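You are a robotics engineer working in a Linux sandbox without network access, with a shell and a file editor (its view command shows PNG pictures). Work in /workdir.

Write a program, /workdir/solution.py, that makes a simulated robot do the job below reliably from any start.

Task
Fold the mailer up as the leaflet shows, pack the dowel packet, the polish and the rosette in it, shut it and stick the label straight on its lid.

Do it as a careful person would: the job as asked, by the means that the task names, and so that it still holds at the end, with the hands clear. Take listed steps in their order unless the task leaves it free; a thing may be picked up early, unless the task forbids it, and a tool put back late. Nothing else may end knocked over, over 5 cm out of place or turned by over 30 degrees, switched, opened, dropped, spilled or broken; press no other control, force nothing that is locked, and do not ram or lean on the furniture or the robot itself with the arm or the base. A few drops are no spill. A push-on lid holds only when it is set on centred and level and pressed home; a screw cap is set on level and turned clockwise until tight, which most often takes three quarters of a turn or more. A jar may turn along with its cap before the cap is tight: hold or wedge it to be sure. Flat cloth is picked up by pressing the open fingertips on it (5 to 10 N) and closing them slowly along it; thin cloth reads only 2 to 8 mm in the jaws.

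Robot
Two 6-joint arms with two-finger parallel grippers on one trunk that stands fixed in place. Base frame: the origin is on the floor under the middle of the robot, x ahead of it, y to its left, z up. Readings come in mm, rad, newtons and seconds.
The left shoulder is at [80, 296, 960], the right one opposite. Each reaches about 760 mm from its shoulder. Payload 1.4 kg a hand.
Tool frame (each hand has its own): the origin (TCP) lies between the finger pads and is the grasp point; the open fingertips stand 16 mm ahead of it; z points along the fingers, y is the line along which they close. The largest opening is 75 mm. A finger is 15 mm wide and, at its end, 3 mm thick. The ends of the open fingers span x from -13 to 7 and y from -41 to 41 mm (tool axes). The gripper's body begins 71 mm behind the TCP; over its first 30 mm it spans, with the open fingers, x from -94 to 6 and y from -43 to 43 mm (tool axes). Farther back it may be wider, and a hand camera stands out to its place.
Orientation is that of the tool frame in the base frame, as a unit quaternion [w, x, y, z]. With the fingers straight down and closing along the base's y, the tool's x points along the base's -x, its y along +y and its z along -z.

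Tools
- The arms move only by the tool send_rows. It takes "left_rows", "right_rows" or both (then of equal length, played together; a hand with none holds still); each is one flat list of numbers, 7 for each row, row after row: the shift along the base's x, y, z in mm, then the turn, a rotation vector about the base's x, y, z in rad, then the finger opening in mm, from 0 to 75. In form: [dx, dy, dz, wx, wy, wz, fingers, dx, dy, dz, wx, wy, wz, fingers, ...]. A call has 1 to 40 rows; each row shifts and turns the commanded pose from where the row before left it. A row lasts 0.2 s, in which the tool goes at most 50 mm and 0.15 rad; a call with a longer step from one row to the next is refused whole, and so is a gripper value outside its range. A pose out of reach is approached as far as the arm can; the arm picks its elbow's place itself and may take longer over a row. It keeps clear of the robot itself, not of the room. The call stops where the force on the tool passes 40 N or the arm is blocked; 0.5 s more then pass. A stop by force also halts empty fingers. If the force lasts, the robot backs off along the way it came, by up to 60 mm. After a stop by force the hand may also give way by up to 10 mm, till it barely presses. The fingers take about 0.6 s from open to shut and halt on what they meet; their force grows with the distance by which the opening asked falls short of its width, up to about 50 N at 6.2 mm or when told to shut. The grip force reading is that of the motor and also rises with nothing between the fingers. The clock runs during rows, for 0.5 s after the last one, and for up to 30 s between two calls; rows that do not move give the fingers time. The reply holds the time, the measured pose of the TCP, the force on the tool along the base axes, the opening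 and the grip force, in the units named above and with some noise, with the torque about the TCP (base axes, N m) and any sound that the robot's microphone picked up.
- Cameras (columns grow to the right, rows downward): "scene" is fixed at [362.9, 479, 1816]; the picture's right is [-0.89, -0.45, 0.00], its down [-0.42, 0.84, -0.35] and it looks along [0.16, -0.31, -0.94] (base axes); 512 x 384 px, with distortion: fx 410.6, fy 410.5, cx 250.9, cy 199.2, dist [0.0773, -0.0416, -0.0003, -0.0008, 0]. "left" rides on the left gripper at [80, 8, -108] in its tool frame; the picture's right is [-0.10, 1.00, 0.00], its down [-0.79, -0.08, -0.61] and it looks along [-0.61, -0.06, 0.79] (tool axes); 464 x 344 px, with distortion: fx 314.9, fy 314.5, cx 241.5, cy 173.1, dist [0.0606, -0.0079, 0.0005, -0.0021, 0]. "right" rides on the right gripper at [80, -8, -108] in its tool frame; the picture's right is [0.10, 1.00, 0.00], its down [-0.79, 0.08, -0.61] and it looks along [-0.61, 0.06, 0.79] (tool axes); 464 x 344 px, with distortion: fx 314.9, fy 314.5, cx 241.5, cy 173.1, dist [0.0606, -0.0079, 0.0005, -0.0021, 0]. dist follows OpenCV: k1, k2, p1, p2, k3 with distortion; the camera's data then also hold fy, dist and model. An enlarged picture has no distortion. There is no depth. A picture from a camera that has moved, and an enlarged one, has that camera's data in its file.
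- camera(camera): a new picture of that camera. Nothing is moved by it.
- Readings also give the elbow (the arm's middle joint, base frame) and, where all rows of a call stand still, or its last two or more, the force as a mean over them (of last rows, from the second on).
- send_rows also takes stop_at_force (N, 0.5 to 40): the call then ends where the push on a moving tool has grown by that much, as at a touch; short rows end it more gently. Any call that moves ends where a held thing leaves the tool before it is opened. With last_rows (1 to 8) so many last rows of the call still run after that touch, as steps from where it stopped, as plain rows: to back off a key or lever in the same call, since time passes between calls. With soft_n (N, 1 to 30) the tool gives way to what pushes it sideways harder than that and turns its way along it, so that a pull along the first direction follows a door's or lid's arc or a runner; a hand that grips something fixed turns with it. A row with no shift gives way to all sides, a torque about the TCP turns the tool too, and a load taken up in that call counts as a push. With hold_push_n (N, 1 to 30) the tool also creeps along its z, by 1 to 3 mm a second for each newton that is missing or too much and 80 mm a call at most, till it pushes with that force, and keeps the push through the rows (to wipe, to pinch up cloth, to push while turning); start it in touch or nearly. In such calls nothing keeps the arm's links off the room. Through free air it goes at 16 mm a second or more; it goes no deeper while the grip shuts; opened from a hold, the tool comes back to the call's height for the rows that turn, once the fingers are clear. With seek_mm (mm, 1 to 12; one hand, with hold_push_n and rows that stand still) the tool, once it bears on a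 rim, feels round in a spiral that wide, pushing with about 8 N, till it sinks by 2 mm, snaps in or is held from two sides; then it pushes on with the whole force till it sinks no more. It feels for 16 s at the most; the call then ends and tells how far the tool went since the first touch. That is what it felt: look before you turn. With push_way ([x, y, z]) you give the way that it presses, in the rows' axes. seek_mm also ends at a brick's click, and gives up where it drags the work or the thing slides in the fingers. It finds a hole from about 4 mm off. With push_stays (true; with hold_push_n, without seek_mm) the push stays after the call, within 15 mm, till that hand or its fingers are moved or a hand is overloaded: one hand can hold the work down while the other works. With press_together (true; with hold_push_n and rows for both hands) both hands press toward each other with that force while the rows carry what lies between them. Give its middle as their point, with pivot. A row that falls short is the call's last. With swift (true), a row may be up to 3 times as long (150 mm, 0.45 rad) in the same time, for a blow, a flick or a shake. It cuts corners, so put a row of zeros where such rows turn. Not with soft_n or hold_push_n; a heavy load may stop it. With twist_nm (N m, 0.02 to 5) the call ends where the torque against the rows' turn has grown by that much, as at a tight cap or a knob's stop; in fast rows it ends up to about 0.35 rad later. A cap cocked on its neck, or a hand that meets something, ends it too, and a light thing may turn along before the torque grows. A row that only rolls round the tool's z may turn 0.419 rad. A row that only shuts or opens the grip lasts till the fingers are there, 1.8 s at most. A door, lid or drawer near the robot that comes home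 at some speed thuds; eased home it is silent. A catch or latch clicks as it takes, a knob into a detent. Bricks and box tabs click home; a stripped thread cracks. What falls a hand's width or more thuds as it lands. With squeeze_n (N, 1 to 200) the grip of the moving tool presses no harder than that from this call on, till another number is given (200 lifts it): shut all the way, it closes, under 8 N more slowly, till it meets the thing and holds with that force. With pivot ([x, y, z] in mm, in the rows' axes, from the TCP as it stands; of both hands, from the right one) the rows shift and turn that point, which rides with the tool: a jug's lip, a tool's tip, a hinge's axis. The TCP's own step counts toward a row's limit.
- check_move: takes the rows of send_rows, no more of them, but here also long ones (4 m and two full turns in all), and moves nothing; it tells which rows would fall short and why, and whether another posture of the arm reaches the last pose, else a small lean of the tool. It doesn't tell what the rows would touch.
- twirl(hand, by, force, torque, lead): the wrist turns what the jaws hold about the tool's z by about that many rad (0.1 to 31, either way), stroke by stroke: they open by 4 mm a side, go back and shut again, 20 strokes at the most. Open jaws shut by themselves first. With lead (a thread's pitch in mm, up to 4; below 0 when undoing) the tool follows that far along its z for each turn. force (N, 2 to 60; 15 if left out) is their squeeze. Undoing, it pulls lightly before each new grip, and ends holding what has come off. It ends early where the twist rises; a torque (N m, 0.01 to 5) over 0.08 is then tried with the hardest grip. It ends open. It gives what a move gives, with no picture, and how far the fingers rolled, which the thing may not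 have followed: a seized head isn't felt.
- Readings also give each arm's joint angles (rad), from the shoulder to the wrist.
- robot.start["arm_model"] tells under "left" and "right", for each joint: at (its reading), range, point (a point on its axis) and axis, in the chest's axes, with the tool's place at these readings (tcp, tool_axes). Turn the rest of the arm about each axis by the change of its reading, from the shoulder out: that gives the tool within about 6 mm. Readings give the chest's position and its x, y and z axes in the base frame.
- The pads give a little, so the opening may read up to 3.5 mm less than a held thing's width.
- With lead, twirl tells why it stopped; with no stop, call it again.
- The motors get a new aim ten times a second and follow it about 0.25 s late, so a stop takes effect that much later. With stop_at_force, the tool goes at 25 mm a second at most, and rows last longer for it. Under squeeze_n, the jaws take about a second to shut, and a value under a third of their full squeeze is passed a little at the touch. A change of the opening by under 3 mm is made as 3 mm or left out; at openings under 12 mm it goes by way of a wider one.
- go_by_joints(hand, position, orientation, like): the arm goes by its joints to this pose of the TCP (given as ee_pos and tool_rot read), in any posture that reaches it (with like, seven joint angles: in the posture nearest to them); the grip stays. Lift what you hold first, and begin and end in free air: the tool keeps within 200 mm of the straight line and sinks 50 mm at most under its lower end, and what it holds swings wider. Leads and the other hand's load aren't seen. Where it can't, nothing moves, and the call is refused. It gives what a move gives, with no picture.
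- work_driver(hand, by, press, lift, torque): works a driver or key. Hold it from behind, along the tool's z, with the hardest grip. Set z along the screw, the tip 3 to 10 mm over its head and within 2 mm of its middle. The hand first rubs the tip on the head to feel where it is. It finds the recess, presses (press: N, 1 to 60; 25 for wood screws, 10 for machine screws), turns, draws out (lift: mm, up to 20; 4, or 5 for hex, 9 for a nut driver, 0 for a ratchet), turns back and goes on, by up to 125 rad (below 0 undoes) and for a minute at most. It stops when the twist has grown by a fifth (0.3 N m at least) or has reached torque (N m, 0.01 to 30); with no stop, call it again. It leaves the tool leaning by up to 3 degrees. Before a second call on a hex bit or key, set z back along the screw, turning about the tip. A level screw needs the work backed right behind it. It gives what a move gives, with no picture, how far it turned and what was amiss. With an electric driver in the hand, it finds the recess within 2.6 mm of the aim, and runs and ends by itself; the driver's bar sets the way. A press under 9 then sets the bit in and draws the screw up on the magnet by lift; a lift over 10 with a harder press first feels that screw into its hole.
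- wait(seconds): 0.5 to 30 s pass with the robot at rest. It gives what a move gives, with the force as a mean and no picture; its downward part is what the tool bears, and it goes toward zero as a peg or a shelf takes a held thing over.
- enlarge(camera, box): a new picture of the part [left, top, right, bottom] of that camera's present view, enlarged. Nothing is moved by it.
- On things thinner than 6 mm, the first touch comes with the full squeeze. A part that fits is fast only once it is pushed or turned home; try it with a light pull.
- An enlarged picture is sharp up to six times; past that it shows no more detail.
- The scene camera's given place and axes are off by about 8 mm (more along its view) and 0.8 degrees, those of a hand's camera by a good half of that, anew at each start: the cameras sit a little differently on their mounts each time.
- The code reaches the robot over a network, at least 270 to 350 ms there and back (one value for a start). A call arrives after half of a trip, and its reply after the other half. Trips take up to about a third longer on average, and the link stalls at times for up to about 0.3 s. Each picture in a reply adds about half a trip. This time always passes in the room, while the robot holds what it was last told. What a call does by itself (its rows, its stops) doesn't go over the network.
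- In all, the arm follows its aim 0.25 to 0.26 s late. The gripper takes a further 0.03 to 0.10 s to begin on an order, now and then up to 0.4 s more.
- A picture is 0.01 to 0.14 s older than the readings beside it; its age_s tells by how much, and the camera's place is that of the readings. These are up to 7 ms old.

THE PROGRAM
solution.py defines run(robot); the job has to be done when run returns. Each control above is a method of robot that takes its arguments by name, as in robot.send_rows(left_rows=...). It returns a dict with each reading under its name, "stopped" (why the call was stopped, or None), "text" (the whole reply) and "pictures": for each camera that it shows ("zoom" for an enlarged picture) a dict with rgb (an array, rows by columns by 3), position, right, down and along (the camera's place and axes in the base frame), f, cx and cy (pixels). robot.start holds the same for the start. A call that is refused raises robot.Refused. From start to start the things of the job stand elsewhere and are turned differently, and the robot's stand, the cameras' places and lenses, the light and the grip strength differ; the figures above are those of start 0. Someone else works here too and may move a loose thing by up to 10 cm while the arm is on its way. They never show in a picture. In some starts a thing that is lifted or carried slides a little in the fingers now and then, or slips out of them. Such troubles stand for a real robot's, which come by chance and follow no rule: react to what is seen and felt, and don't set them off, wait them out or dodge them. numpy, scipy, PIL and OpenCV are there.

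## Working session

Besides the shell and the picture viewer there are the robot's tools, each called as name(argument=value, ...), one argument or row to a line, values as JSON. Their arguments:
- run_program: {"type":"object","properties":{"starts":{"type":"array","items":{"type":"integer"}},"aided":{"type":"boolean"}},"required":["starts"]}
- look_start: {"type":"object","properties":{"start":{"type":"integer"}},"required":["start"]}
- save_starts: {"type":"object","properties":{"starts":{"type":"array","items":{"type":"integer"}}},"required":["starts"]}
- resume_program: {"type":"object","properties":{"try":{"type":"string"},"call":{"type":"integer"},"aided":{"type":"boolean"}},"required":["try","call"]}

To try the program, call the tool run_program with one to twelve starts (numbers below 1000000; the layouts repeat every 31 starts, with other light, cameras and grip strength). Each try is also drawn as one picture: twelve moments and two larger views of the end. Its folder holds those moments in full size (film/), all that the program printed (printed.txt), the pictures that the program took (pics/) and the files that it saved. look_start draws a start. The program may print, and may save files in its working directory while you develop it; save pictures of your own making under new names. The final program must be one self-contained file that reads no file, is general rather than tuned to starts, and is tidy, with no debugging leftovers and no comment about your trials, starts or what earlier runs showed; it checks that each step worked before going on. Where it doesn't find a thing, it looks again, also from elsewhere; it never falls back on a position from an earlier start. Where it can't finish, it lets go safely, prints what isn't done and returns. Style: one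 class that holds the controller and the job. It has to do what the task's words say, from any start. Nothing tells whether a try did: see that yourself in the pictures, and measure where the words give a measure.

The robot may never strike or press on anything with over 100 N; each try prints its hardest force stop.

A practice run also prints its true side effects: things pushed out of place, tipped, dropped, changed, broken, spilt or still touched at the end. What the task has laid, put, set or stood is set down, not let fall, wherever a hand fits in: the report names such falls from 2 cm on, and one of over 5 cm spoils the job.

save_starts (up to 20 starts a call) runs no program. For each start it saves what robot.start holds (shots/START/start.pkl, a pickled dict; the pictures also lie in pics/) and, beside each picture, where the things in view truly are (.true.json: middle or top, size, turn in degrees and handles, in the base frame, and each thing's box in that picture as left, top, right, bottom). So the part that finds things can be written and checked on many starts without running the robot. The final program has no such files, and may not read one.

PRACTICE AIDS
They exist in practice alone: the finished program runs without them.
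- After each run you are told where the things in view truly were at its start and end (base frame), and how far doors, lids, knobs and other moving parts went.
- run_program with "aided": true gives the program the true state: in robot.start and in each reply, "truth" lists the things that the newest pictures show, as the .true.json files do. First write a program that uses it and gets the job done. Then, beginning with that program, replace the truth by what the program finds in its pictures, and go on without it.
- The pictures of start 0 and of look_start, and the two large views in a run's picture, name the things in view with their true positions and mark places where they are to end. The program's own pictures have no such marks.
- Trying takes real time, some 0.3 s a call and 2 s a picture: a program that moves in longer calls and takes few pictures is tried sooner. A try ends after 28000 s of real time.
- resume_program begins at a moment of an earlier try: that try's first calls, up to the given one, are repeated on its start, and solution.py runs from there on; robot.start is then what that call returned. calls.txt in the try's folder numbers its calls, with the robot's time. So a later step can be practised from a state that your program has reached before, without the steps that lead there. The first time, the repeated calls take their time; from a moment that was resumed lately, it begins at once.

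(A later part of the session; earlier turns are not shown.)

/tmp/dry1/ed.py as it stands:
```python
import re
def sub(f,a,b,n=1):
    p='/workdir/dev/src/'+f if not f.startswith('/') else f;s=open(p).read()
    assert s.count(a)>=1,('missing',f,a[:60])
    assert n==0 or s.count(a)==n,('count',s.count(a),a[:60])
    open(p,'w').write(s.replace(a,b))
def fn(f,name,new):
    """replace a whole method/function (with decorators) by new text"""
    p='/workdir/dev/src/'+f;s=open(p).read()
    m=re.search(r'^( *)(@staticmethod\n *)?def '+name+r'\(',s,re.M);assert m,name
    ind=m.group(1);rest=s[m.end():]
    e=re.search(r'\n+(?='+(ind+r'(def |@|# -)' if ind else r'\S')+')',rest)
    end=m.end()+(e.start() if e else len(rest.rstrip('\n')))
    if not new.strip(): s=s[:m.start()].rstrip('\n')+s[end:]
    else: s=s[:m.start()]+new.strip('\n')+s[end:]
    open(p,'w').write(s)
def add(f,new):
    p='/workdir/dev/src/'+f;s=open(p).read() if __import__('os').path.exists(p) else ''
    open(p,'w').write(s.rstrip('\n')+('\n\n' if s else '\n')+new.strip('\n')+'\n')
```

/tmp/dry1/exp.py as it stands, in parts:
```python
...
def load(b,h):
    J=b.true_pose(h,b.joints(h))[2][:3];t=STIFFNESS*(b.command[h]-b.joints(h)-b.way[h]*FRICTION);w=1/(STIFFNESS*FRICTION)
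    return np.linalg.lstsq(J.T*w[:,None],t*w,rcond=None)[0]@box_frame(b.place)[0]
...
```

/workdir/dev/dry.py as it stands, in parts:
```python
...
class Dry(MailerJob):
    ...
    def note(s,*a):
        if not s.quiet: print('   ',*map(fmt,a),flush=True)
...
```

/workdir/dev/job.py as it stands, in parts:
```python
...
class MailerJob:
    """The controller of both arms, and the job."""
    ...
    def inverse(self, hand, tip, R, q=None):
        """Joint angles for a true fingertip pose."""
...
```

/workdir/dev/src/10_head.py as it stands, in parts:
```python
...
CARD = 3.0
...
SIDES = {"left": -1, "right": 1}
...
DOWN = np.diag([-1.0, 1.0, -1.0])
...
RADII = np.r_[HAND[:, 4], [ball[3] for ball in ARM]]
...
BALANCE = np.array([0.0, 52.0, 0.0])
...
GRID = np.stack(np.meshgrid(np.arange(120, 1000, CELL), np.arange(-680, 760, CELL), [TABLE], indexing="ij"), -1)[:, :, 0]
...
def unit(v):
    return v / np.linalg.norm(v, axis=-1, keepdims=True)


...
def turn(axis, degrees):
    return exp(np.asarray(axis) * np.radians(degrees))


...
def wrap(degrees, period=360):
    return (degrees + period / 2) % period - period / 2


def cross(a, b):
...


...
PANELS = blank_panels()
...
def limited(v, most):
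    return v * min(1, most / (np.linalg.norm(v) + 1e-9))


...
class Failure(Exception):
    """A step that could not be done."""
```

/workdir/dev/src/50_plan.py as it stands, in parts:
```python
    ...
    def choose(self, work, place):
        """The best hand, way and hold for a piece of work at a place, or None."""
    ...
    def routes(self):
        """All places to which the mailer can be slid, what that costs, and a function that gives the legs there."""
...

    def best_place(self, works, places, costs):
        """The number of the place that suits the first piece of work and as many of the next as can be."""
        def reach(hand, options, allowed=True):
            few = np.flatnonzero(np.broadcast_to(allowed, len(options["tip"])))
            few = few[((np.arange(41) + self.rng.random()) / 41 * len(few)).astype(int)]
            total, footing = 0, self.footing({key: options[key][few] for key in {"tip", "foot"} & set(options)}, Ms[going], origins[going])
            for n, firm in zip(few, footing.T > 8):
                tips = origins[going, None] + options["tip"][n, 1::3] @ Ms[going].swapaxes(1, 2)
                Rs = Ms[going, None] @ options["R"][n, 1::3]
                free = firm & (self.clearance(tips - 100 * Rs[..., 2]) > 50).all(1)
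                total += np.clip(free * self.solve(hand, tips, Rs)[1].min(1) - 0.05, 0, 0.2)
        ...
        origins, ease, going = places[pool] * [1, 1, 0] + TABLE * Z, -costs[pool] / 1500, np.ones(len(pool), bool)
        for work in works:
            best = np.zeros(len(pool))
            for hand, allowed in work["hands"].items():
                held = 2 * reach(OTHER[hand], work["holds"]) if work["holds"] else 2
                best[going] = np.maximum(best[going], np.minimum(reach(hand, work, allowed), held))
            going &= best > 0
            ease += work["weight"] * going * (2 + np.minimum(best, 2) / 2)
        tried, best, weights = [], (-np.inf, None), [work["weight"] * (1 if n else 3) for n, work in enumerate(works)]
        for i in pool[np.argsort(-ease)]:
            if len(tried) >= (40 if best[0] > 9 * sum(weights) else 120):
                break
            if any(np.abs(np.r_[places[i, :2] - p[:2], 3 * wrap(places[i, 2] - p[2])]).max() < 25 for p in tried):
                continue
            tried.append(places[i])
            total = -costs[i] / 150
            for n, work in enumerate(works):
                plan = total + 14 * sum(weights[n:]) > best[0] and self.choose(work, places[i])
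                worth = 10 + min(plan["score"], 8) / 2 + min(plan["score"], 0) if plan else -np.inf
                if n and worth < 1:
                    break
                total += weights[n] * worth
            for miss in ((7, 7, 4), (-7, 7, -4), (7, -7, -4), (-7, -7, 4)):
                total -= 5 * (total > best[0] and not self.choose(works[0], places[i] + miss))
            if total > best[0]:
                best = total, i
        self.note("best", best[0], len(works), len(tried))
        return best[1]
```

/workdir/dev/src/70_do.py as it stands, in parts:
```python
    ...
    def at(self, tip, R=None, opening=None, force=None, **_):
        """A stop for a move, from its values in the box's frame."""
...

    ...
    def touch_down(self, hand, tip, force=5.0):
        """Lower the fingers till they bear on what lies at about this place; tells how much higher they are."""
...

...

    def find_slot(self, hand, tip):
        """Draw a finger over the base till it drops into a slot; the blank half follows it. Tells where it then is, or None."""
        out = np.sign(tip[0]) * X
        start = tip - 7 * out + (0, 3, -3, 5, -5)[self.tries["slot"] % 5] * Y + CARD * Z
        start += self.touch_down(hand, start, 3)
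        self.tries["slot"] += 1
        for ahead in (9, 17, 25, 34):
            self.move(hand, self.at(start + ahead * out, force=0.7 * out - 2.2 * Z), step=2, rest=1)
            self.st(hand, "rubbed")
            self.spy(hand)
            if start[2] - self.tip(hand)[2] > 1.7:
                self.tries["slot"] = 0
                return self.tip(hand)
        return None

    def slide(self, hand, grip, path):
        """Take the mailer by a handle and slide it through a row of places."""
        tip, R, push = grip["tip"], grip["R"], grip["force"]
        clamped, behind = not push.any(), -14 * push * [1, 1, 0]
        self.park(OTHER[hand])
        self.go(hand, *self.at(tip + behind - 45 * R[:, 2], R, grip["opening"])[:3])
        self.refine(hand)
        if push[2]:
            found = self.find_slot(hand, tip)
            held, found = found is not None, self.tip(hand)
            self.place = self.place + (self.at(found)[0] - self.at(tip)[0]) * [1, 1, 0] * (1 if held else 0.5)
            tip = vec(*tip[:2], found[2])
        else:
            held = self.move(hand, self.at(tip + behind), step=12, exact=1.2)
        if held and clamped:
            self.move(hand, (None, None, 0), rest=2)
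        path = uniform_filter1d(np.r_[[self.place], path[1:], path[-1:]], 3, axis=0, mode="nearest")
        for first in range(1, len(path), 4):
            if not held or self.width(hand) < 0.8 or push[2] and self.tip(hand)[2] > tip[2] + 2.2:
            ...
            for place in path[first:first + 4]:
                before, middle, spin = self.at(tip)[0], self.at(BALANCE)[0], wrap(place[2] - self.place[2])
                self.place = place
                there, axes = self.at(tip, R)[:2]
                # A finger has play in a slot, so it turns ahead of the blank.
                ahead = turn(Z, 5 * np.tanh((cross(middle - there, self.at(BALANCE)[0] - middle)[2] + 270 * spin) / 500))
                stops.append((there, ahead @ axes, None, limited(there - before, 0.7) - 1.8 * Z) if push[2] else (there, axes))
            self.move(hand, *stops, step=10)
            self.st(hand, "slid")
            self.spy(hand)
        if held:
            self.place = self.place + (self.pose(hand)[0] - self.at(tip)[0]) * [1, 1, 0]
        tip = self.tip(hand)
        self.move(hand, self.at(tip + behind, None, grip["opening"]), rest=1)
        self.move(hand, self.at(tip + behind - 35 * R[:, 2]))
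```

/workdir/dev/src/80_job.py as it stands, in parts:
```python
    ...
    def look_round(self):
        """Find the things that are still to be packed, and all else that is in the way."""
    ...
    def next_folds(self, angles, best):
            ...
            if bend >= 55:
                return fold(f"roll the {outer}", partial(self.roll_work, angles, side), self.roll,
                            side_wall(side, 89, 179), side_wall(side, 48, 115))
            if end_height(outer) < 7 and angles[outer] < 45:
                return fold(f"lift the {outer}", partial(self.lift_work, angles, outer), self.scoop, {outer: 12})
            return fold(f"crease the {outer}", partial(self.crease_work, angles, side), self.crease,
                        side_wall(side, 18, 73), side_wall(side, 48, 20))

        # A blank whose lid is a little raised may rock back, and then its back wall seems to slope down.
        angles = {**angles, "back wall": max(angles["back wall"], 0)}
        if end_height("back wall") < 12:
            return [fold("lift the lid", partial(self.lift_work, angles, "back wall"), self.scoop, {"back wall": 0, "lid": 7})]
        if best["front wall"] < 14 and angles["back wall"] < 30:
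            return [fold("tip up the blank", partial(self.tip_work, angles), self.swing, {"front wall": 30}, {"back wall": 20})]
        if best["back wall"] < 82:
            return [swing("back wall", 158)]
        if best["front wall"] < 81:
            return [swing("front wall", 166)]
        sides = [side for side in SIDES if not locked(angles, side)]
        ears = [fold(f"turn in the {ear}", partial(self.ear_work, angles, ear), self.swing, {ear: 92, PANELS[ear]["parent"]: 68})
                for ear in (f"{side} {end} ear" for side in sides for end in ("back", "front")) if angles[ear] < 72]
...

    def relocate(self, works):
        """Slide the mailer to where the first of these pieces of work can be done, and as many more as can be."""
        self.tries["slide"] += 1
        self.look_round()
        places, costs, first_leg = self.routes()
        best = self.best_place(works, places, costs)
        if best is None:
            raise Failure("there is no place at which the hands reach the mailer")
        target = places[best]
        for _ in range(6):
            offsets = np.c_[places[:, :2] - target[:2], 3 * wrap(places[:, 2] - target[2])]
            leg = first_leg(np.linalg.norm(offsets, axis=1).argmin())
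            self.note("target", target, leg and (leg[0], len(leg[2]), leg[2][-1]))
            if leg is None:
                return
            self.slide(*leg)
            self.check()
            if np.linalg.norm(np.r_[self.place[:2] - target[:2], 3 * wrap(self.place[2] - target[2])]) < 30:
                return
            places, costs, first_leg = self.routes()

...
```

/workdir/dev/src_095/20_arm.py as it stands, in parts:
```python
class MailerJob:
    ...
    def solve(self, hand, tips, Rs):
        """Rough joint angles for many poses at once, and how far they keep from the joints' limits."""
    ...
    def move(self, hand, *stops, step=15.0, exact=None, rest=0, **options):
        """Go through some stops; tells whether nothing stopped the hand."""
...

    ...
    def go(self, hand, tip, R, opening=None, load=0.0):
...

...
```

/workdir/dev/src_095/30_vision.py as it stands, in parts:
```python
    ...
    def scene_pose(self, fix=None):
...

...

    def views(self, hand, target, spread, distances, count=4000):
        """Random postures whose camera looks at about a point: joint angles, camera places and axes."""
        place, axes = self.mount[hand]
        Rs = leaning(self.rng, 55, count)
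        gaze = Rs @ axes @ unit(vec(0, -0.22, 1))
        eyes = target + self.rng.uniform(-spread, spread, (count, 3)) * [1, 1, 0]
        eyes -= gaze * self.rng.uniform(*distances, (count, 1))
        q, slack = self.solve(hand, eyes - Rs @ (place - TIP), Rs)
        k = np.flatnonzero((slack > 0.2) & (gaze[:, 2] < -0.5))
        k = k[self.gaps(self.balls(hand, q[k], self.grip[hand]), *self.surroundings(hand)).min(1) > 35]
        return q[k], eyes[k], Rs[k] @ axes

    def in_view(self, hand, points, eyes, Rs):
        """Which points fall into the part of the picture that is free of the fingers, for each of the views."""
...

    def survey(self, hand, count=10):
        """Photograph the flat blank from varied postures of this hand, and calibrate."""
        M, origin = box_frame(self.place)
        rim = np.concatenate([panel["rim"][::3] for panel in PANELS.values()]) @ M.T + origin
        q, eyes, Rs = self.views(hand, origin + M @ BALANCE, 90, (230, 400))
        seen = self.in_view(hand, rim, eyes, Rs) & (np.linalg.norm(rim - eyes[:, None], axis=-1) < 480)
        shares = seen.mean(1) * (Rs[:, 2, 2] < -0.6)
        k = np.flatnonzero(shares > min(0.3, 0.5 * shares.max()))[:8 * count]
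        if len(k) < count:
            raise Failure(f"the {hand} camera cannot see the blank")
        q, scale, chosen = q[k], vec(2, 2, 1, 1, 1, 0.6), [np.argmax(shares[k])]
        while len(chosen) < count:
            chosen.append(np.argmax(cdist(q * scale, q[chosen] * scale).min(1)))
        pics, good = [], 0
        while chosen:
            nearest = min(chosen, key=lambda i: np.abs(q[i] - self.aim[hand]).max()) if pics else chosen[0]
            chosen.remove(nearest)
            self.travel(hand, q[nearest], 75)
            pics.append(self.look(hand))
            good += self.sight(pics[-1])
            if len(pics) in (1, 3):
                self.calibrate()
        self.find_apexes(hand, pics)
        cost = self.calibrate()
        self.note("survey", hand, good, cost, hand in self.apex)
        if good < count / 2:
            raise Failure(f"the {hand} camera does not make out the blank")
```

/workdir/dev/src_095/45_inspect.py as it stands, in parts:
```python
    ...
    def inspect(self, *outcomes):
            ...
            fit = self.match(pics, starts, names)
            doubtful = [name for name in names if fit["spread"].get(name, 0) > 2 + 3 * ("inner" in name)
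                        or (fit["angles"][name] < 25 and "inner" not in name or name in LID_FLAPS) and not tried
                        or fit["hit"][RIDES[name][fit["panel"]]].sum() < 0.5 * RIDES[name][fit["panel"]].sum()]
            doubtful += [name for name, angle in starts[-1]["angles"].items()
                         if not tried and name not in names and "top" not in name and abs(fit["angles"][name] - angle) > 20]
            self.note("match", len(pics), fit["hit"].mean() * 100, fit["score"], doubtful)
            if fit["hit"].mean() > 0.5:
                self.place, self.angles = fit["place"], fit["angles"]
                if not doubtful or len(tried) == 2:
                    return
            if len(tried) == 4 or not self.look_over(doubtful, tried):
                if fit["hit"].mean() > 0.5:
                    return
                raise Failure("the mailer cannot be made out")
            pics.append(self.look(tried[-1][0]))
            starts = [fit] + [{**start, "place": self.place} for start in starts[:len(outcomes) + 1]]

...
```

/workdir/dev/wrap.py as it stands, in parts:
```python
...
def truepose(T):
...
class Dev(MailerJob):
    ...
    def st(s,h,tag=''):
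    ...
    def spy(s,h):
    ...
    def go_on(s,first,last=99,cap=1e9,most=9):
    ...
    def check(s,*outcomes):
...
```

View /workdir/pics/a.png

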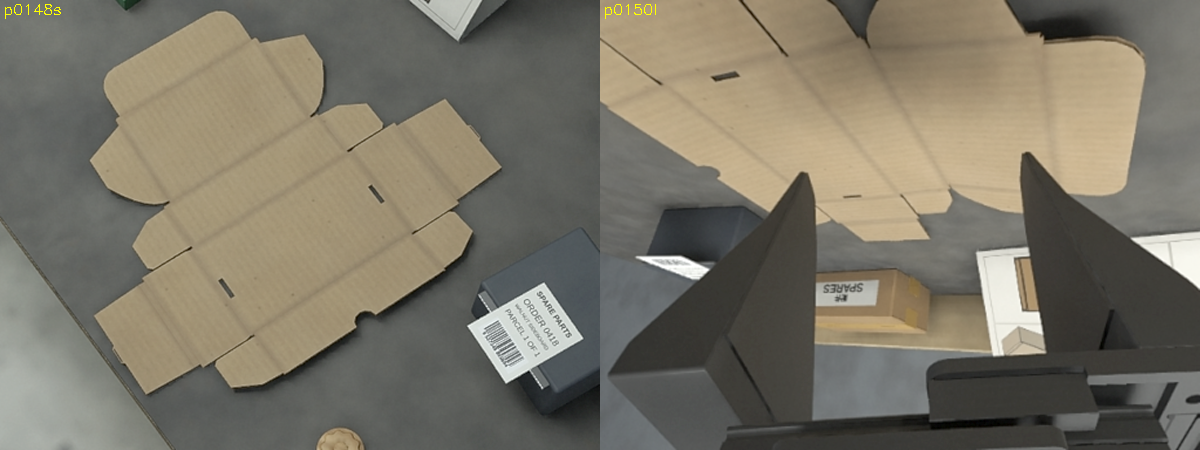

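```bash
cd /workdir/dev; cp -r src src_098; cat > /tmp/p1.py <<'E'
from ed import *
fn('20_arm.py','park','''    def parking(self, hand):
        """The pose out to the side in which an arm first leaves the scene camera a free view of the table."""
        eye, zone = self.scene_pose()[0], GRID[::8, ::8].reshape(-1, 3)
        sights = unit(zone[(np.abs(zone[:, :2] - (450, 0)) < (260, 540)).all(1)] - eye)
        for angle in (63, 80, 97, 114):
            R = turn(Z, -angle * SIDES[hand])
            pose = self.chain[hand]["foot"] + 270 * R[:, 0], R @ DOWN
            balls = self.balls(hand, self.solve(hand, *pose)[0], 75) - eye
            if (np.linalg.norm(cross(sights[:, None], balls), axis=-1) < RADII + 15).any(1).mean() < 0.03:
                break
        return pose

    def park(self, *hands):
        """Take these hands aside, the one that moved last first."""
        for hand in [hand for hand in self.away[::-1] if hand in hands]:
            try:
                self.go(hand, *self.parking(hand))
            except Failure:
                tip, R = self.pose(hand)
                self.move(hand, (tip + 35 * (Z - R[:, 2]),), step=8)
                self.go(hand, *self.parking(hand))
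            self.away.remove(hand)
            self.fix[hand][6:9] -= self.corrected[hand]
            self.corrected[hand] = 0 * Z
''')
sub('30_vision.py','''        q, eyes, Rs = self.views(hand, origin + M @ BALANCE, 90, (230, 400))
        seen = self.in_view(hand, rim, eyes, Rs) & (np.linalg.norm(rim - eyes[:, None], axis=-1) < 480)
        shares = seen.mean(1) * (Rs[:, 2, 2] < -0.6)
        k = np.flatnonzero(shares > min(0.3, 0.5 * shares.max()))[:8 * count]
        if len(k) < count:
            raise Failure(f"the {hand} camera cannot see the blank")
''','''        for far in (400, 460, 520, 600):
            q, eyes, Rs = self.views(hand, origin + M @ BALANCE, 90, (far - 170, far))
            seen = self.in_view(hand, rim, eyes, Rs) & (np.linalg.norm(rim - eyes[:, None], axis=-1) < far + 80)
            shares = seen.mean(1) * (Rs[:, 2, 2] < -0.6)
            k = np.flatnonzero(shares > 0.3)[:8 * count]
            if len(k) >= 3 * count:
                break
        self.note("views", hand, far, len(k))
        if len(k) < count:
            raise Failure(f"the {hand} camera cannot see the blank")
''')
sub('45_inspect.py','''                self.place, self.angles = fit["place"], fit["angles"]
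''','''                self.place, self.angles = fit["place"], above_table(fit["angles"])
''')
sub('80_job.py','''        # A blank whose lid is a little raised may rock back, and then its back wall seems to slope down.
        angles = {**angles, "back wall": max(angles["back wall"], 0)}
''','')
sub('80_job.py','best["front wall"] < 14 and','best["front wall"] < 7 and')
fn('70_do.py','find_slot','''    def find_slot(self, hand, tip):
        """Draw a finger over the base till it drops into a slot; the blank half follows it. Tells whether it has dropped."""
        out = np.sign(tip[0]) * X
        start = tip - 9 * out + (0, 2, -2, 4, -4)[self.tries["slot"] % 5] * Y + CARD * Z
        start += self.touch_down(hand, start, 3)
        self.tries["slot"] += 1
        miss = limited(self.tip(hand) - start, 4)
        start += 5 * out - miss
        self.move(hand, self.at(start + miss - 5 * out + 4 * Z), self.at(start + 3 * Z), step=4, exact=1.2)
        for ahead in (0, 7, 14, 22, 31, 40):
            there = start + ahead * out
            self.move(hand, self.at(there, force=(ahead > 0) * 0.5 * out - 1.8 * Z), self.at(there, force=-3 * Z), step=2, rest=1)
            self.st(hand, "rubbed")
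            self.spy(hand)
            if start[2] - self.tip(hand)[2] > 1.7:
                self.tries["slot"] = 0
                return True
        return False
''')
sub('70_do.py','''            found = self.find_slot(hand, tip)
            held, found = found is not None, self.tip(hand)
''','''            held, found = self.find_slot(hand, tip), self.tip(hand)
''')
sub('50_plan.py','''    def best_place(self, works, places, costs):
        """The number of the place that suits the first piece of work and as many of the next as can be."""
''','''    def merit(self, works, place, least):
        """How well a place suits the first piece of work and those that follow, as long as that can come to enough."""
        total, weights = 0, [work["weight"] * (1 if n else 3) for n, work in enumerate(works)]
        for n, work in enumerate(works):
            plan = total + 14 * sum(weights[n:]) > least and self.choose(work, place)
            worth = 10 + min(plan["score"], 8) / 2 + min(plan["score"], 0) if plan else -np.inf
            if n and worth < 1:
                break
            total += weights[n] * worth
        return total

    def best_place(self, works, places, costs):
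        """The place that suits the first piece of work and as many of the next as can be, or None."""
''')
sub('50_plan.py','''        tried, best, weights = [], (-np.inf, None), [work["weight"] * (1 if n else 3) for n, work in enumerate(works)]
''','''        tried, best, enough = [], (-np.inf, None), 9 * (2 * works[0]["weight"] + sum(work["weight"] for work in works))
''')
sub('50_plan.py','best[0] > 9 * sum(weights)','best[0] > enough')
sub('50_plan.py','''            total = -costs[i] / 150
            for n, work in enumerate(works):
                plan = total + 14 * sum(weights[n:]) > best[0] and self.choose(work, places[i])
                worth = 10 + min(plan["score"], 8) / 2 + min(plan["score"], 0) if plan else -np.inf
                if n and worth < 1:
                    break
                total += weights[n] * worth
''','''            total = self.merit(works, places[i], best[0] + costs[i] / 150) - costs[i] / 150
''')
sub('50_plan.py','                best = total, i\n','                best = total, places[i]\n')
fn('80_job.py','relocate','''    def relocate(self, works):
        """Slide the mailer to where the first of these pieces of work can be done, and as many more as can be."""
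        self.tries["slide"] += 1
        self.look_round()
        places, costs, first_leg = self.routes()
        target = self.best_place(works, places, costs)
        if target is None:
            raise Failure("there is no place at which the hands reach the mailer")
        merit = self.merit(works, target, -np.inf)
        for legs in range(1, 7):
            leg = first_leg(distance(places, target).argmin())
            self.note("target", target, merit, leg and (leg[0], len(leg[2]), leg[2][-1].round().tolist(), leg[1]["tip"].round().tolist()))
            if leg is None:
                return
            self.slide(*leg)
            self.check()
            if distance(self.place, target) < 30 or self.merit(works, self.place, merit - 7 * legs) > merit - 7 * legs:
                return
            places, costs, first_leg = self.routes()
''')
sub('50_plan.py','if any(np.abs(np.r_[places[i, :2] - p[:2], 3 * wrap(places[i, 2] - p[2])]).max() < 25 for p in tried):','if tried and distance(np.array(tried), places[i]).min() < 30:')
E
python3 /tmp/p1.py; grep -n "^def \|^[A-Z_, ]* = " src/10_head.py | cut -c1-150; sed -n '/^def pushed_back/,/^def /p;/^def wrap/,/^def /p' src/10_head.py
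```

```text
21:TABLE = 740.0
22:CARD = 3.0
23:X, Y, Z = np.eye(3)
24:MIDDLE = np.array([450.0, 150.0, TABLE])
27:STAND = (182.0, 150.0, 110.0)
28:SIDES = {"left": -1, "right": 1}
29:OTHER = {"left": "right", "right": "left"}
30:JOINTS = [0, 1, 3, 4, 5, 6]
31:TIP = np.array([-1.0, 0.0, 16.0])
32:DOWN = np.diag([-1.0, 1.0, -1.0])
33:FRICTION = np.radians([0.36, 1.45, 0.95, 0.85, 0.9, 0.78])
35:DOUBT = np.r_[[3.0] * 3, [0.008] * 3, 0.25 * FRICTION]
36:DRIFT = np.r_[[0.25] * 3, [0.0004] * 3, 0.015 * FRICTION]
37:DEADBAND = np.radians([0.05, 0.05, 0.07, 0.1, 0.1, 0.3])
38:PLAY = np.radians([0.2, 0.08, 0.05, 0.06, 0.1, 0.09])
39:STIFFNESS = np.array([80e3, 80e3, 80e3, 11e3, 11e3, 11e3])
41:MOST_LAG = 134.0
43:ARM_ERRORS = np.r_[0.015, 0.03, 0.03, 0.04, 0.04, 0.05, [10.0] * 3, 0.006, 0.012, 0.005, [4.5] * 3, [0.007] * 3,
45:ARM_USUAL = np.r_[np.zeros(10), -0.022, np.zeros(10), -5, 0, -2, -3]
48:HAND = np.array([(x, s * y, z, s, r) for x, y, z, r in
56:FINGER = np.array([(x, y, -back) for back in np.arange(0, 56, 1.5)
59:ARM = [(2, 1.0, 64, 44), (2, 0.5, 14, 44), (1, 1.0, 0, 46), (1, 0.8, 0, 42), (1, 0.6, 0, 46), (1, 0.4, 0, 52),
61:RADII = np.r_[HAND[:, 4], [ball[3] for ball in ARM]]
62:UPPER_ARM = len(RADII) - 2
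64:TOUCH = np.r_[[60] * 6, [16] * 16, np.zeros(len(RADII) - 22)]
67:HALF_BLANK = {
88:ROWS = {"front wall": ("front wall", 52.2, 39), "back wall": ("tuck", 200.1, 80), "base": ("tuck", 303.3, 80),
90:LID_FLAPS = ("tuck", "left wing", "right wing")
91:SLOT = (83.6, 88.0, 10.7)
93:CREASE, KEEPS, GIVE = 0.75, 0.64, 14.0
94:CLAMP = 26.0
95:BALANCE = np.array([0.0, 52.0, 0.0])
98:THINGS = {"dowel packet": (56, 36, 20), "polish": (45, 0, 18), "rosette": (42, 0, 18)}
99:SPOTS = {"dowel packet": (0, -15), "polish": (39, 22), "rosette": (-39, 22)}
100:LABEL = (60.0, 80.0)
102:LABEL_SPOT = np.array([25.0, 2.0, 56.0])
103:OVERHANG = 66.0
104:FEEDER = (120.0, 118.0, 75.0)
106:BARE, SHADE, FLUTES = range(3)
107:CELL = 4.0
108:GRID = np.stack(np.meshgrid(np.arange(120, 1000, CELL), np.arange(-680, 760, CELL), [TABLE], indexing="ij"), -1)[:, :, 0]
111:def vec(*a):
115:def unit(v):
119:def exp(v):
123:def log(R):
131:def turn(axis, degrees):
135:def cos(degrees):
139:def sin(degrees):
143:def heading(v):
147:def wrap(degrees, period=360):
151:def cross(a, b):
156:def dot(a, b):
160:def tool_axes(along, across):
167:def pusher(push, tilt, lean, flip):
173:def grip_pose(foot, heading, lean):
175:    R = turn(Z, heading) @ pusher(X, 0, lean, -1)
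179:def leaning(rng, most, count):
185:def levers(tcp, R, points, axes):
190:def line(a, b, step):
196:def camera_axes(pic):
201:def pixel(d, pic):
212:def project(points, pic):
216:def rays(uv, pic):
224:def sample(image, uv, outside=0.0):
228:def on_plane(uv, pic, z):
234:def blobs(mask):
240:def filled(shape, polygon):
244:def hull(points):
248:def block(middle, size, yaw=0.0):
259:def disc(radius):
263:def blank_panels():
299:def over(name, points):
307:PANELS = blank_panels()
308:NAMES = list(PANELS)
310:RIM, OUTWARD = (np.concatenate([PANELS[name][key] for name in NAMES]) for key in ("rim", "normals"))
311:OWNER = np.repeat(np.arange(len(NAMES)), [len(PANELS[name]["rim"]) for name in NAMES])
312:CUT = ~np.any([over(name, RIM + 0.7 * OUTWARD) for name in NAMES], 0)
314:SOURCE = np.repeat(np.arange(len(NAMES)), [len(PANELS[name]["points"]) for name in NAMES])
316:RIDES = {name: np.array([name in PANELS[other]["chain"] for other in NAMES]) for name in NAMES}
319:def panel_frames(angles):
329:def card_points(angles):
333:def placed(angles, name, point):
339:def touching(angles, name, point, R, lead):
349:def sole(R, opening=0.0):
354:def finger_gap(card, tips, Rs, openings):
360:def gaps_between(balls, path):
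366:def limited(v, most):
370:def span(rest):
375:def spring(name, rest, angle):
380:def sprung(angle):
385:def bowed(angles, names, point, push):
392:def needed_press(holds, openings, tips, forces):
407:def side_wall(side, outer, bend):
413:def bend_of(angles, side):
417:def row_and_ears(side):
421:def locked(angles, side):
425:def pushed_back(angles):
430:def stop(tip, R, opening=0.0, folds=None, force=0 * Z):
435:def shifted(way, shift):
439:def fold(name, lay_out, action, *outcomes):
444:def cast(origin, directions, frames):
455:def box_frame(place):
def wrap(degrees, period=360):
    return (degrees + period / 2) % period - period / 2


def cross(a, b):
def pushed_back(angles):
    """The folds with an open lid as far back as a hand that reaches under it may push it."""
    return {**angles, "lid": 23} if 23 < angles["lid"] < 50 else angles


def stop(tip, R, opening=0.0, folds=None, force=0 * Z):
```

```bash
cd /workdir/dev; cat > /tmp/p1.py <<'E'
from ed import *
sub('10_head.py','''def pushed_back(angles):''','''def above_table(angles):
    """A back wall that seems to slope down is level; its lid ends just as high."""
    dip = min(angles["back wall"], 0)
    return {**angles, "back wall": angles["back wall"] - dip, "lid": angles["lid"] + 1.35 * dip}


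def pushed_back(angles):''')
sub('10_head.py','''def box_frame(place):''','''def distance(places, place):
    """How far places lie from one; a degree counts as 3 mm."""
    offsets = places - place
    return np.hypot(np.linalg.norm(offsets[..., :2], axis=-1), 3 * wrap(offsets[..., 2]))


def box_frame(place):''')
sub('70_do.py','''        miss = limited(self.tip(hand) - start, 4)
        start += 5 * out - miss
        self.move(hand, self.at(start + miss - 5 * out + 4 * Z), self.at(start + 3 * Z), step=4, exact=1.2)
''','''        hop = (4.5 - 1.5 * (self.tries["slot"] % 3)) * out - 0.7 * limited(self.tip(hand) - start, 4)
        self.tries["slot"] += 1
        self.move(hand, self.at(start + 4 * Z), self.at(start + hop + 3 * Z), step=4, exact=1.2)
''')
sub('70_do.py','''        start += self.touch_down(hand, start, 3)
        self.tries["slot"] += 1
''','''        start += self.touch_down(hand, start, 3)
''')
sub('70_do.py','there = start + ahead * out','there = start + hop + ahead * out')
sub('70_do.py','''            self.st(hand, "slid")
            self.spy(hand)
''','''            self.st(hand, "slid")
''')
E
python3 /tmp/p1.py; sh build.sh; cat dry.py | head -60; cat > /tmp/x.py <<'E'
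from wrap import *
class R: pass
for n in range(31):
    r=R();r.start=pickle.load(open(f'/workdir/shots/{n}/start.pkl','rb'));b=MailerJob(r)
    T=json.load(open(glob.glob(f'/workdir/shots/{n}/pics/*scene.true.json')[0]));T=T if isinstance(T,list) else T.get('things') or T
    b.place=truepose(T);b.edge=190;M,origin=box_frame(b.place);o=[]
    for h in SIDES:
        b.aim[h]=b.inverse(h,*b.parking(h))
    b.links=lambda h:b.aim[h]
    rim = np.concatenate([panel["rim"][::3] for panel in PANELS.values()]) @ M.T + origin
    for hand in SIDES:
        for far in (400, 460, 520, 600):
            q, eyes, Rs = b.views(hand, origin + M @ BALANCE, 90, (far - 170, far))
            seen = b.in_view(hand, rim, eyes, Rs) & (np.linalg.norm(rim - eyes[:, None], axis=-1) < far + 80)
            shares = seen.mean(1) * (Rs[:, 2, 2] < -0.6)
            o.append(int((shares>.3).sum()))
    print(n,b.place.round(),o[:4],o[4:])
E
./r.sh /tmp/x.py
```

```text
"""kinematic dry run"""
from off import *
class Dry(MailerJob):
    def __init__(s,b,quiet=True):
        s.__dict__.update(b.__dict__);s.__dict__.pop('note',0);s.quiet=quiet;s.rows=0;s.legs=0;s.w={h:0. for h in SIDES};s.lines=[]
    def note(s,*a):
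        if not s.quiet: print('   ',*map(fmt,a),flush=True)
    say=note
    def mark(s,a=''):s.marked=a
    def st(s,*a):pass
    def watch(s):pass
    def closeup(s,*a):pass
    def peek(s,*a):pass
    def joints(s,h): return s.aim[h] if h in s.aim else super().joints(h)
    def links(s,h): return s.joints(h)
    def width(s,h): return 13.4 if 16<s.grip[h]<19 else max(s.grip[h],2.)
    def play(s,h,p,**k):
        s.grip[h]=p[-1][1];s.command[h]=p[-1][0];s.rows+=len(p)+5
        return True
    def learn_friction(s,*a):pass
    def look(s,*a):return dict(at=1e3*Z)
    def zoom(s,*a):pass
    def refine(s,*a):pass
    def spy(s,h):pass
    def find_slot(s,h,tip):
        s.move(h,s.at(tip));return tip
    def locate(s,*a):return True
    def look_round(s):pass
    def check_unmoved(s):pass
    def search(s,h,find,near):
        return MailerJob.search(s,h,lambda p:1,near) and s.label
    def find_things(s,p):return {k:{"match":1,**v} for k,v in s.things.items()}
    def find_label(s,*a):return None
    def held_label(s,*a):return ()
    def label_on_lid(s):s.check();return LABEL_SPOT,0
    def where(s,e): return [f.name for f in traceback.extract_tb(e.__traceback__)][1:]
    def wedged(s,h,p,f):return p,f["tuck"]
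    def holding(s,*a):return s.grip['right']<1
    truth={}
    def check(s,*a):
        s.park(*SIDES);s.angles={**s.angles,**(a[0] if a else {})}
    def slide(s,*a): s.legs+=1;super().slide(*a)
    def carry_out(s,plan,action):
        s.lines.append(f"{plan['hand'][0]} {plan['score']:.0f}");super().carry_out(plan,action)
def dump(b,tag):
    if getattr(b,'tag',None) is not None:
        os.makedirs('/workdir/dev/drystates',exist_ok=True);pickle.dump({k:v for k,v in b.__dict__.items() if k not in('robot','f','room','note')},open(f'/workdir/dev/drystates/{b.tag}_{tag}.pkl','wb'))
def drystate(name,quiet=False):
    s=Dry.__new__(Dry);s.__dict__.update(pickle.load(open(f'/workdir/dev/drystates/{name}.pkl','rb')));s.map_room();s.quiet=quiet;s.tag=None;return s
def whole(b,first=1,last=99):
    t=time.time()
    try:
        for name,step in list(b.steps().items())[first:last]:
            more=True
            while more:
                legs=b.legs;n=len(b.lines);b.marked=''
                more=step()
                if len(b.lines)>n: print(f'  {short(b.marked)}:{b.lines[-1]}',end='',flush=True)
                elif b.tries['slide']: print(f' @{b.legs-legs}{b.place.round().astype(int).tolist()}',end='',flush=True)
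                if b.tries['slide']>3: raise Failure('slides')
0 [442. 272. -89.] [559, 406, 211, 78] [31, 47, 42, 34]
1 [ 379.  299. -122.] [726, 504, 204, 51] [50, 68, 60, 48]
2 [449. 173.  31.] [718, 486, 204, 46] [102, 93, 87, 59]
3 [ 510.  268. -115.] [379, 280, 174, 81] [24, 25, 38, 32]
4 [358. 164. -81.] [694, 470, 210, 44] [160, 126, 123, 72]
5 [376. 270. 148.] [737, 454, 188, 18] [118, 99, 110, 71]
6 [479. 314. -74.] [460, 360, 196, 90] [9, 12, 14, 18]
7 [378. 279. -87.] [725, 502, 208, 57] [43, 60, 51, 41]
8 [ 457.  168. -176.] [563, 367, 206, 69] [180, 157, 134, 73]
9 [ 497.  270. -110.] [407, 294, 176, 80] [23, 29, 39, 34]
10 [402. 280.  -7.] [779, 519, 207, 42] [25, 33, 33, 34]
11 [ 466.   89. -127.] [342, 249, 157, 85] [210, 181, 137, 77]
12 [ 434.  270. -122.] [619, 415, 208, 63] [50, 69, 59, 42]
13 [466. 158. -70.] [482, 319, 181, 83] [73, 87, 78, 49]
14 [ 464.  343. -102.] [490, 386, 216, 87] [10, 14, 14, 19]
15 [434. 345. 154.] [787, 513, 203, 47] [41, 52, 47, 40]
16 [ 445.  209. -136.] [567, 370, 200, 67] [103, 104, 102, 57]
17 [521. 286. -86.] [344, 260, 170, 83] [10, 14, 16, 23]
18 [450. 153. -80.] [493, 324, 189, 74] [95, 97, 97, 51]
19 [ 458.  162. -101.] [448, 296, 175, 71] [96, 100, 93, 54]
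20 [ 452.   93. -108.] [374, 269, 171, 85] [184, 164, 134, 71]
21 [497. 197. -72.] [410, 288, 159, 81] [31, 56, 50, 35]
22 [505. 170. 159.] [504, 324, 197, 81] [145, 137, 123, 72]
23 [ 414.  219. -105.] [642, 431, 208, 57] [76, 91, 85, 57]
24 [480. 202. -91.] [443, 303, 174, 83] [53, 64, 60, 41]
25 [488. 314.  68.] [721, 501, 216, 59] [19, 31, 31, 28]
26 [459. 131. -45.] [533, 341, 196, 73] [90, 97, 94, 52]
27 [386. 337. -83.] [726, 502, 217, 65] [17, 23, 24, 27]
28 [395. 268. -82.] [705, 475, 211, 61] [38, 59, 46, 39]
29 [ 415.  227. -104.] [647, 437, 213, 56] [68, 84, 77, 56]
30 [463. 231. -93.] [504, 347, 192, 71] [42, 63, 54, 41]
```

```bash
cd /workdir/dev; cat > /tmp/p1.py <<'E'
from ed import *
sub('30_vision.py','90, (far - 170, far))','90, (far - 170, far), 12000)')
sub('30_vision.py','def views(self, hand, target, spread, distances, count=4000):','def views(self, hand, target, spread, distances, count=4000):')
sub('30_vision.py','if len(k) >= 3 * count:','if len(k) >= 4 * count:')
E
python3 /tmp/p1.py; sh build.sh; sed -i 's/s.move(h,s.at(tip));return tip/s.move(h,s.at(tip));return True/' dry.py; timeout 200 ./r.sh dry.py 6 2>&1 | cut -c1-400; cat > /workdir/solution.py <<'E'
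import os
os.environ['OMP_NUM_THREADS']=os.environ['OPENBLAS_NUM_THREADS']='1'
import sys
sys.path.insert(0,'/workdir/dev')
from wrap import *
def run(robot):
    b=Dev(robot);b.quorum=lambda t:6 if t<700 else 8 if t<1500 else 10
    b.go_on(0,cap=4300,most=5)
E
rm -f dead/*
```

```text
6  @1[554, 149, 1]  ltl:l 7  tutb:l 12  rtbw:l 7  rtfw:r 1  titlfe:r -1 @1[389, 194, -96]  titlbe:l 8  titrbe:r 11  titrfe:r 13  stbwu:r 13  stfwu:l 11  ltlow:l 8  ctlow:l 9
```

run_program(
  starts=[36,37,41,51,53,54,57,59,60,62,63,64],
  aided=true,
)

```text
start 36: the program ran to its end; ended at 2742 s after 801 calls; force stops 0; side effects: sp mailer right side is still touched; sp mailer right inner is still touched; sp mailer lid is still touched; sp mailer flap is still touched; picture: runs/099_start36/film.png
truly, at the start (base frame, mm): mailer middle [376.0, 270.0, 741.0], turned 148.0 degrees; dowel packet middle [448.0, -356.0, 750.0], turned -155.0 degrees; mailer inside top [374.0, 267.0, 743.0], turned 148.0 degrees; polish middle [374.0, -182.0, 749.0], turned -64.0 degrees; rosette middle [472.0, -220.0, 749.0], turned -156.0 degrees; label middle [546.0, -169.0, 815.0], turned -84.0 degrees; mailer lid middle [295.0, 139.0, 741.0], turned to -0.0 degrees (shut 90.0, open 0.0); mailer tuck flap middle [257.0, 77.0, 741.0], turned to -0.0 degrees (shut 90.0, open 0.0); mailer left lid wing middle [380.0, 85.0, 741.0], turned to 0.0 degrees (shut 90.0, open 0.0); mailer back wall middle [335.0, 204.0, 741.0], turned to -0.0 degrees (shut 90.0, open 0.0); mailer left back ear middle [431.0, 146.0, 741.0], turned to 0.0 degrees (shut 90.0, open 0.0); mailer right lid wing middle [208.0, 191.0, 741.0], turned to 0.0 degrees (shut 90.0, open 0.0);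 mailer right back ear middle [240.0, 264.0, 741.0], turned to 0.0 degrees (shut 90.0, open 0.0); mailer left outer wall middle [478.0, 207.0, 741.0], turned to -0.0 degrees (shut 90.0, open 0.0); mailer left wall top middle [504.0, 191.0, 741.0], turned to -0.0 degrees (shut 90.0, open 0.0); mailer right outer wall middle [274.0, 333.0, 741.0], turned to -0.0 degrees (shut 90.0, open 0.0)
truly, at the end (base frame, mm): mailer middle [532.0, 69.0, 742.0], turned -66.0 degrees; dowel packet middle [448.0, -356.0, 750.0], turned -155.0 degrees; mailer inside top [536.0, 71.0, 743.0], turned -66.0 degrees; polish middle [374.0, -182.0, 749.0], turned -64.0 degrees; rosette middle [472.0, -220.0, 749.0], turned -156.0 degrees; label middle [546.0, -169.0, 815.0], turned -84.0 degrees; mailer left wall top middle [495.0, 152.0, 795.0], turned to 81.3 degrees (shut 90.0, open 0.0); mailer left inner wall middle [497.0, 148.0, 770.0], turned to 97.9 degrees (shut 90.0, open 0.0); mailer left front ear middle [469.0, 140.0, 767.0], turned to 89.4 degrees (shut 90.0, open 0.0); mailer left outer wall middle [494.0, 155.0, 768.0], turned to 89.5 degrees (shut 90.0, open 0.0); mailer right front ear middle [541.0, -25.0, 767.0], turned to 90.0 degrees (shut 90.0, open 0.0); mailer right wall top middle [568.0, -13.0, 795.0], turned to 80.2 degrees (shut 90.0, open 0.0); mailer right inner wall middle [567.0, -10.0, 770.0], turned to 100.2 degrees (shut 90.0, open 0.0); mailer right outer wall middle [570.0, -16.0, 768.0], turned to 90.5 degrees (shut 90.0, open 0.0); mailer left lid wing middle [525.0, 177.0, 843.0], turned to 0.5 degrees (shut 90.0, open 0.0); mailer right lid wing middle [607.0, -8.0, 843.0], turned to -0.0 degrees (shut 90.0, open 0.0)
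truly, parts that move: mailer lid turns from 90 (shut) to 0 (open) degrees: -0 at the start, -0 to 45 on the way, 18.9 at the end; mailer tuck flap turns from 90 (shut) to 0 (open) degrees: -0 at the start, -0 to 4.3 on the way, 0.6 at the end; mailer left lid wing turns from 90 (shut) to 0 (open) degrees: 0 at the start, 0 to 0.5 on the way, 0.5 at the end; mailer back wall turns from 90 (shut) to 0 (open) degrees: -0 at the start, -0 to 141.7 on the way, 89.4 at the end; mailer left back ear turns from 90 (shut) to 0 (open) degrees: 0 at the start, -11.4 to 160.2 on the way, 89.4 at the end; mailer right lid wing turns from 90 (shut) to 0 (open) degrees: 0 at the start, 0 to 0 on the way, -0 at the end; mailer right back ear turns from 90 (shut) to 0 (open) degrees: 0 at the start, -0.6 to 168.7 on the way, 89.4 at the end; mailer left outer wall turns from 90 (shut) to 0 (open) degrees: -0 at the start, -2.8 to 92.6 on the way, 89.5 at the end

start 37: the program ran to its end; ended at 1084 s after 340 calls; force stops 1, the hardest at 40 N; side effects: none; picture: runs/099_start37/film.png
truly, at the start (base frame, mm): mailer middle [479.0, 314.0, 741.0], turned -74.0 degrees; dowel packet middle [600.0, -232.0, 750.0], turned 17.0 degrees; mailer inside top [483.0, 315.0, 743.0], turned -74.0 degrees; polish middle [555.0, -124.0, 749.0], turned -49.0 degrees; rosette middle [458.0, -257.0, 749.0], turned -39.0 degrees; label middle [646.0, -66.0, 815.0], turned -76.0 degrees; mailer right front ear middle [438.0, 185.0, 741.0], turned to -0.0 degrees (shut 90.0, open 0.0); mailer front wall middle [405.0, 292.0, 741.0], turned to 0.0 degrees (shut 90.0, open 0.0); mailer right outer wall middle [513.0, 199.0, 741.0], turned to -0.0 degrees (shut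 90.0, open 0.0); mailer right wall top middle [522.0, 170.0, 741.0], turned to -0.0 degrees (shut 90.0, open 0.0); mailer right inner wall middle [530.0, 143.0, 741.0], turned to 0.0 degrees (shut 90.0, open 0.0); mailer left front ear middle [374.0, 400.0, 741.0], turned to -0.0 degrees (shut 90.0, open 0.0); mailer right back ear middle [585.0, 228.0, 741.0], turned to 0.0 degrees (shut 90.0, open 0.0); mailer back wall middle [554.0, 336.0, 741.0], turned to -0.0 degrees (shut 90.0, open 0.0); mailer left outer wall middle [445.0, 429.0, 741.0], turned to -0.0 degrees (shut 90.0, open 0.0); mailer left wall top middle [437.0, 458.0, 741.0], turned to -0.0 degrees (shut 90.0, open 0.0)
truly, at the end (base frame, mm): mailer middle [515.0, 150.0, 742.0], turned 10.0 degrees; dowel packet middle [600.0, -232.0, 750.0], turned 17.0 degrees; mailer inside top [514.0, 154.0, 743.0], turned 10.0 degrees; polish middle [555.0, -124.0, 749.0], turned -49.0 degrees; rosette middle [458.0, -257.0, 749.0], turned -39.0 degrees; label middle [646.0, -66.0, 815.0], turned -76.0 degrees; mailer tuck flap middle [476.0, 363.0, 790.0], turned to 0.1 degrees (shut 90.0, open 0.0); mailer lid middle [488.0, 298.0, 761.0], turned to 23.2 degrees (shut 90.0, open 0.0); mailer left lid wing middle [388.0, 280.0, 761.0], turned to -0.0 degrees (shut 90.0, open 0.0); mailer right lid wing middle [587.0, 316.0, 761.0], turned to -0.0 degrees (shut 90.0, open 0.0); mailer back wall middle [501.0, 226.0, 742.0], turned to -0.0 degrees (shut 90.0, open 0.0); mailer left back ear middle [391.0, 205.0, 742.0], turned to 0.9 degrees (shut 90.0, open 0.0); mailer right back ear middle [611.0, 245.0, 742.0], turned to 0.0 degrees (shut 90.0, open 0.0); mailer left outer wall middle [397.0, 128.0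, 742.0], turned to -0.0 degrees (shut 90.0, open 0.0); mailer left wall top middle [367.0, 123.0, 742.0], turned to 1.2 degrees (shut 90.0, open 0.0); glide packet middle [600.0, 540.0, 750.0], turned -86.0 degrees
truly, parts that move: mailer right front ear turns from 90 (shut) to 0 (open) degrees: -0 at the start, -0 to -0 on the way, 0 at the end; mailer front wall turns from 90 (shut) to 0 (open) degrees: 0 at the start, 0 to 56.9 on the way, 21.5 at the end; mailer right outer wall turns from 90 (shut) to 0 (open) degrees: -0 at the start, -0 to 1.1 on the way, 0 at the end; mailer right wall top turns from 90 (shut) to 0 (open) degrees: -0 at the start, -0.1 to -0 on the way, -0.1 at the end; mailer right inner wall turns from 90 (shut) to 0 (open) degrees: 0 at the start, 0 to 0 on the way, 0 at the end; mailer left front ear turns from 90 (shut) to 0 (open) degrees: -0 at the start, -0 to 0.1 on the way, 0 at the end; mailer right back ear turns from 90 (shut) to 0 (open) degrees: 0 at the start, 0 to 0 on the way, 0 at the end; mailer back wall turns from 90 (shut) to 0 (open) degrees: -0 at the start, -0.2 to 14.7 on the way, -0 at the end

start 41: the program ran to its end; ended at 1539 s after 458 calls; force stops 0; side effects: none; picture: runs/099_start41/film.png
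truly, at the start (base frame, mm): mailer middle [402.0, 280.0, 741.0], turned -7.0 degrees; dowel packet middle [433.0, -173.0, 750.0], turned -64.0 degrees; mailer inside top [403.0, 284.0, 743.0], turned -7.0 degrees; polish middle [339.0, -17.0, 749.0], turned 37.0 degrees; rosette middle [326.0, -126.0, 749.0], turned -133.0 degrees; label middle [412.0, 25.0, 815.0], turned -93.0 degrees; mailer left front ear middle [281.0, 218.0, 741.0], turned to -0.0 degrees (shut 90.0, open 0.0); mailer front wall middle [392.0, 203.0, 741.0], turned to 0.0 degrees (shut 90.0, open 0.0); mailer left outer wall middle [283.0, 295.0, 741.0], turned to -0.0 degrees (shut 90.0, open 0.0); mailer left wall top middle [254.0, 299.0, 741.0], turned to -0.0 degrees (shut 90.0, open 0.0); mailer left inner wall middle [225.0, 303.0, 741.0], turned to -0.0 degrees (shut 90.0, open 0.0); label feeder middle [455.0, 23.0, 777.0], turned -93.0 degrees; mailer left back ear middle [301.0, 370.0, 741.0], turned to 0.0 degrees (shut 90.0, open 0.0); mailer back wall middle [412.0, 357.0, 741.0], turned to -0.0 degrees (shut 90.0, open 0.0); mailer right front ear middle [504.0, 190.0, 741.0], turned to -0.0 degrees (shut 90.0, open 0.0); mailer right outer wall middle [521.0, 265.0, 741.0], turned to -0.0 degrees (shut 90.0, open 0.0)
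truly, at the end (base frame, mm): mailer middle [317.0, 284.0, 742.0], turned 84.0 degrees; dowel packet middle [433.0, -173.0, 750.0], turned -64.0 degrees; mailer inside top [313.0, 284.0, 743.0], turned 84.0 degrees; polish middle [339.0, -17.0, 749.0], turned 37.0 degrees; rosette middle [326.0, -126.0, 749.0], turned -133.0 degrees; label middle [412.0, 25.0, 815.0], turned -93.0 degrees; mailer tuck flap middle [214.0, 294.0, 884.0], turned to 0.4 degrees (shut 90.0, open 0.0); mailer left lid wing middle [205.0, 193.0, 812.0], turned to -1.3 degrees (shut 90.0, open 0.0); mailer lid middle [215.0, 294.0, 811.0], turned to 66.8 degrees (shut 90.0, open 0.0); mailer left back ear middle [232.0, 179.0, 751.0], turned to 1.3 degrees (shut 90.0, open 0.0); mailer back wall middle [241.0, 291.0, 751.0], turned to 21.5 degrees (shut 90.0, open 0.0); mailer left outer wall middle [305.0, 164.0, 742.0], turned to -0.0 degrees (shut 90.0, open 0.0); mailer right lid wing middle [225.0, 394.0, 812.0], turned to -1.3 degrees (shut 90.0, open 0.0); mailer left wall top middle [303.0, 135.0, 742.0], turned to -0.1 degrees (shut 90.0, open 0.0); mailer left inner wall middle [300.0, 106.0, 741.0], turned to 0.1 degrees (shut 90.0, open 0.0); mailer left front ear middle [382.0, 165.0, 748.0], turned to 1.2 degrees (shut 90.0, open 0.0)
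truly, parts that move: mailer left front ear turns from 90 (shut) to 0 (open) degrees: -0 at the start, -0 to 4.4 on the way, 1.2 at the end; mailer front wall turns from 90 (shut) to 0 (open) degrees: 0 at the start, 0 to 58.3 on the way, 14.1 at the end; mailer left outer wall turns from 90 (shut) to 0 (open) degrees: -0 at the start, -0.1 to 7.5 on the way, -0 at the end; mailer left wall top turns from 90 (shut) to 0 (open) degrees: -0 at the start, -0.2 to 3.8 on the way, -0.1 at the end; mailer left inner wall turns from 90 (shut) to 0 (open) degrees: -0 at the start, -0 to 0.2 on the way, 0.1 at the end; mailer left back ear turns from 90 (shut) to 0 (open) degrees: 0 at the start, 0 to 4.6 on the way, 1.3 at the end; mailer back wall turns from 90 (shut) to 0 (open) degrees: -0 at the start, -0.4 to 52.5 on the way, 21.5 at the end; mailer right front ear turns from 90 (shut) to 0 (open) degrees: -0 at the start, -0 to 0.1 on the way, 0.1 at the end

start 51: the program ran to its end; ended at 2563 s after 757 calls; force stops 1, the hardest at 40 N; side effects: none; picture: runs/099_start51/film.png
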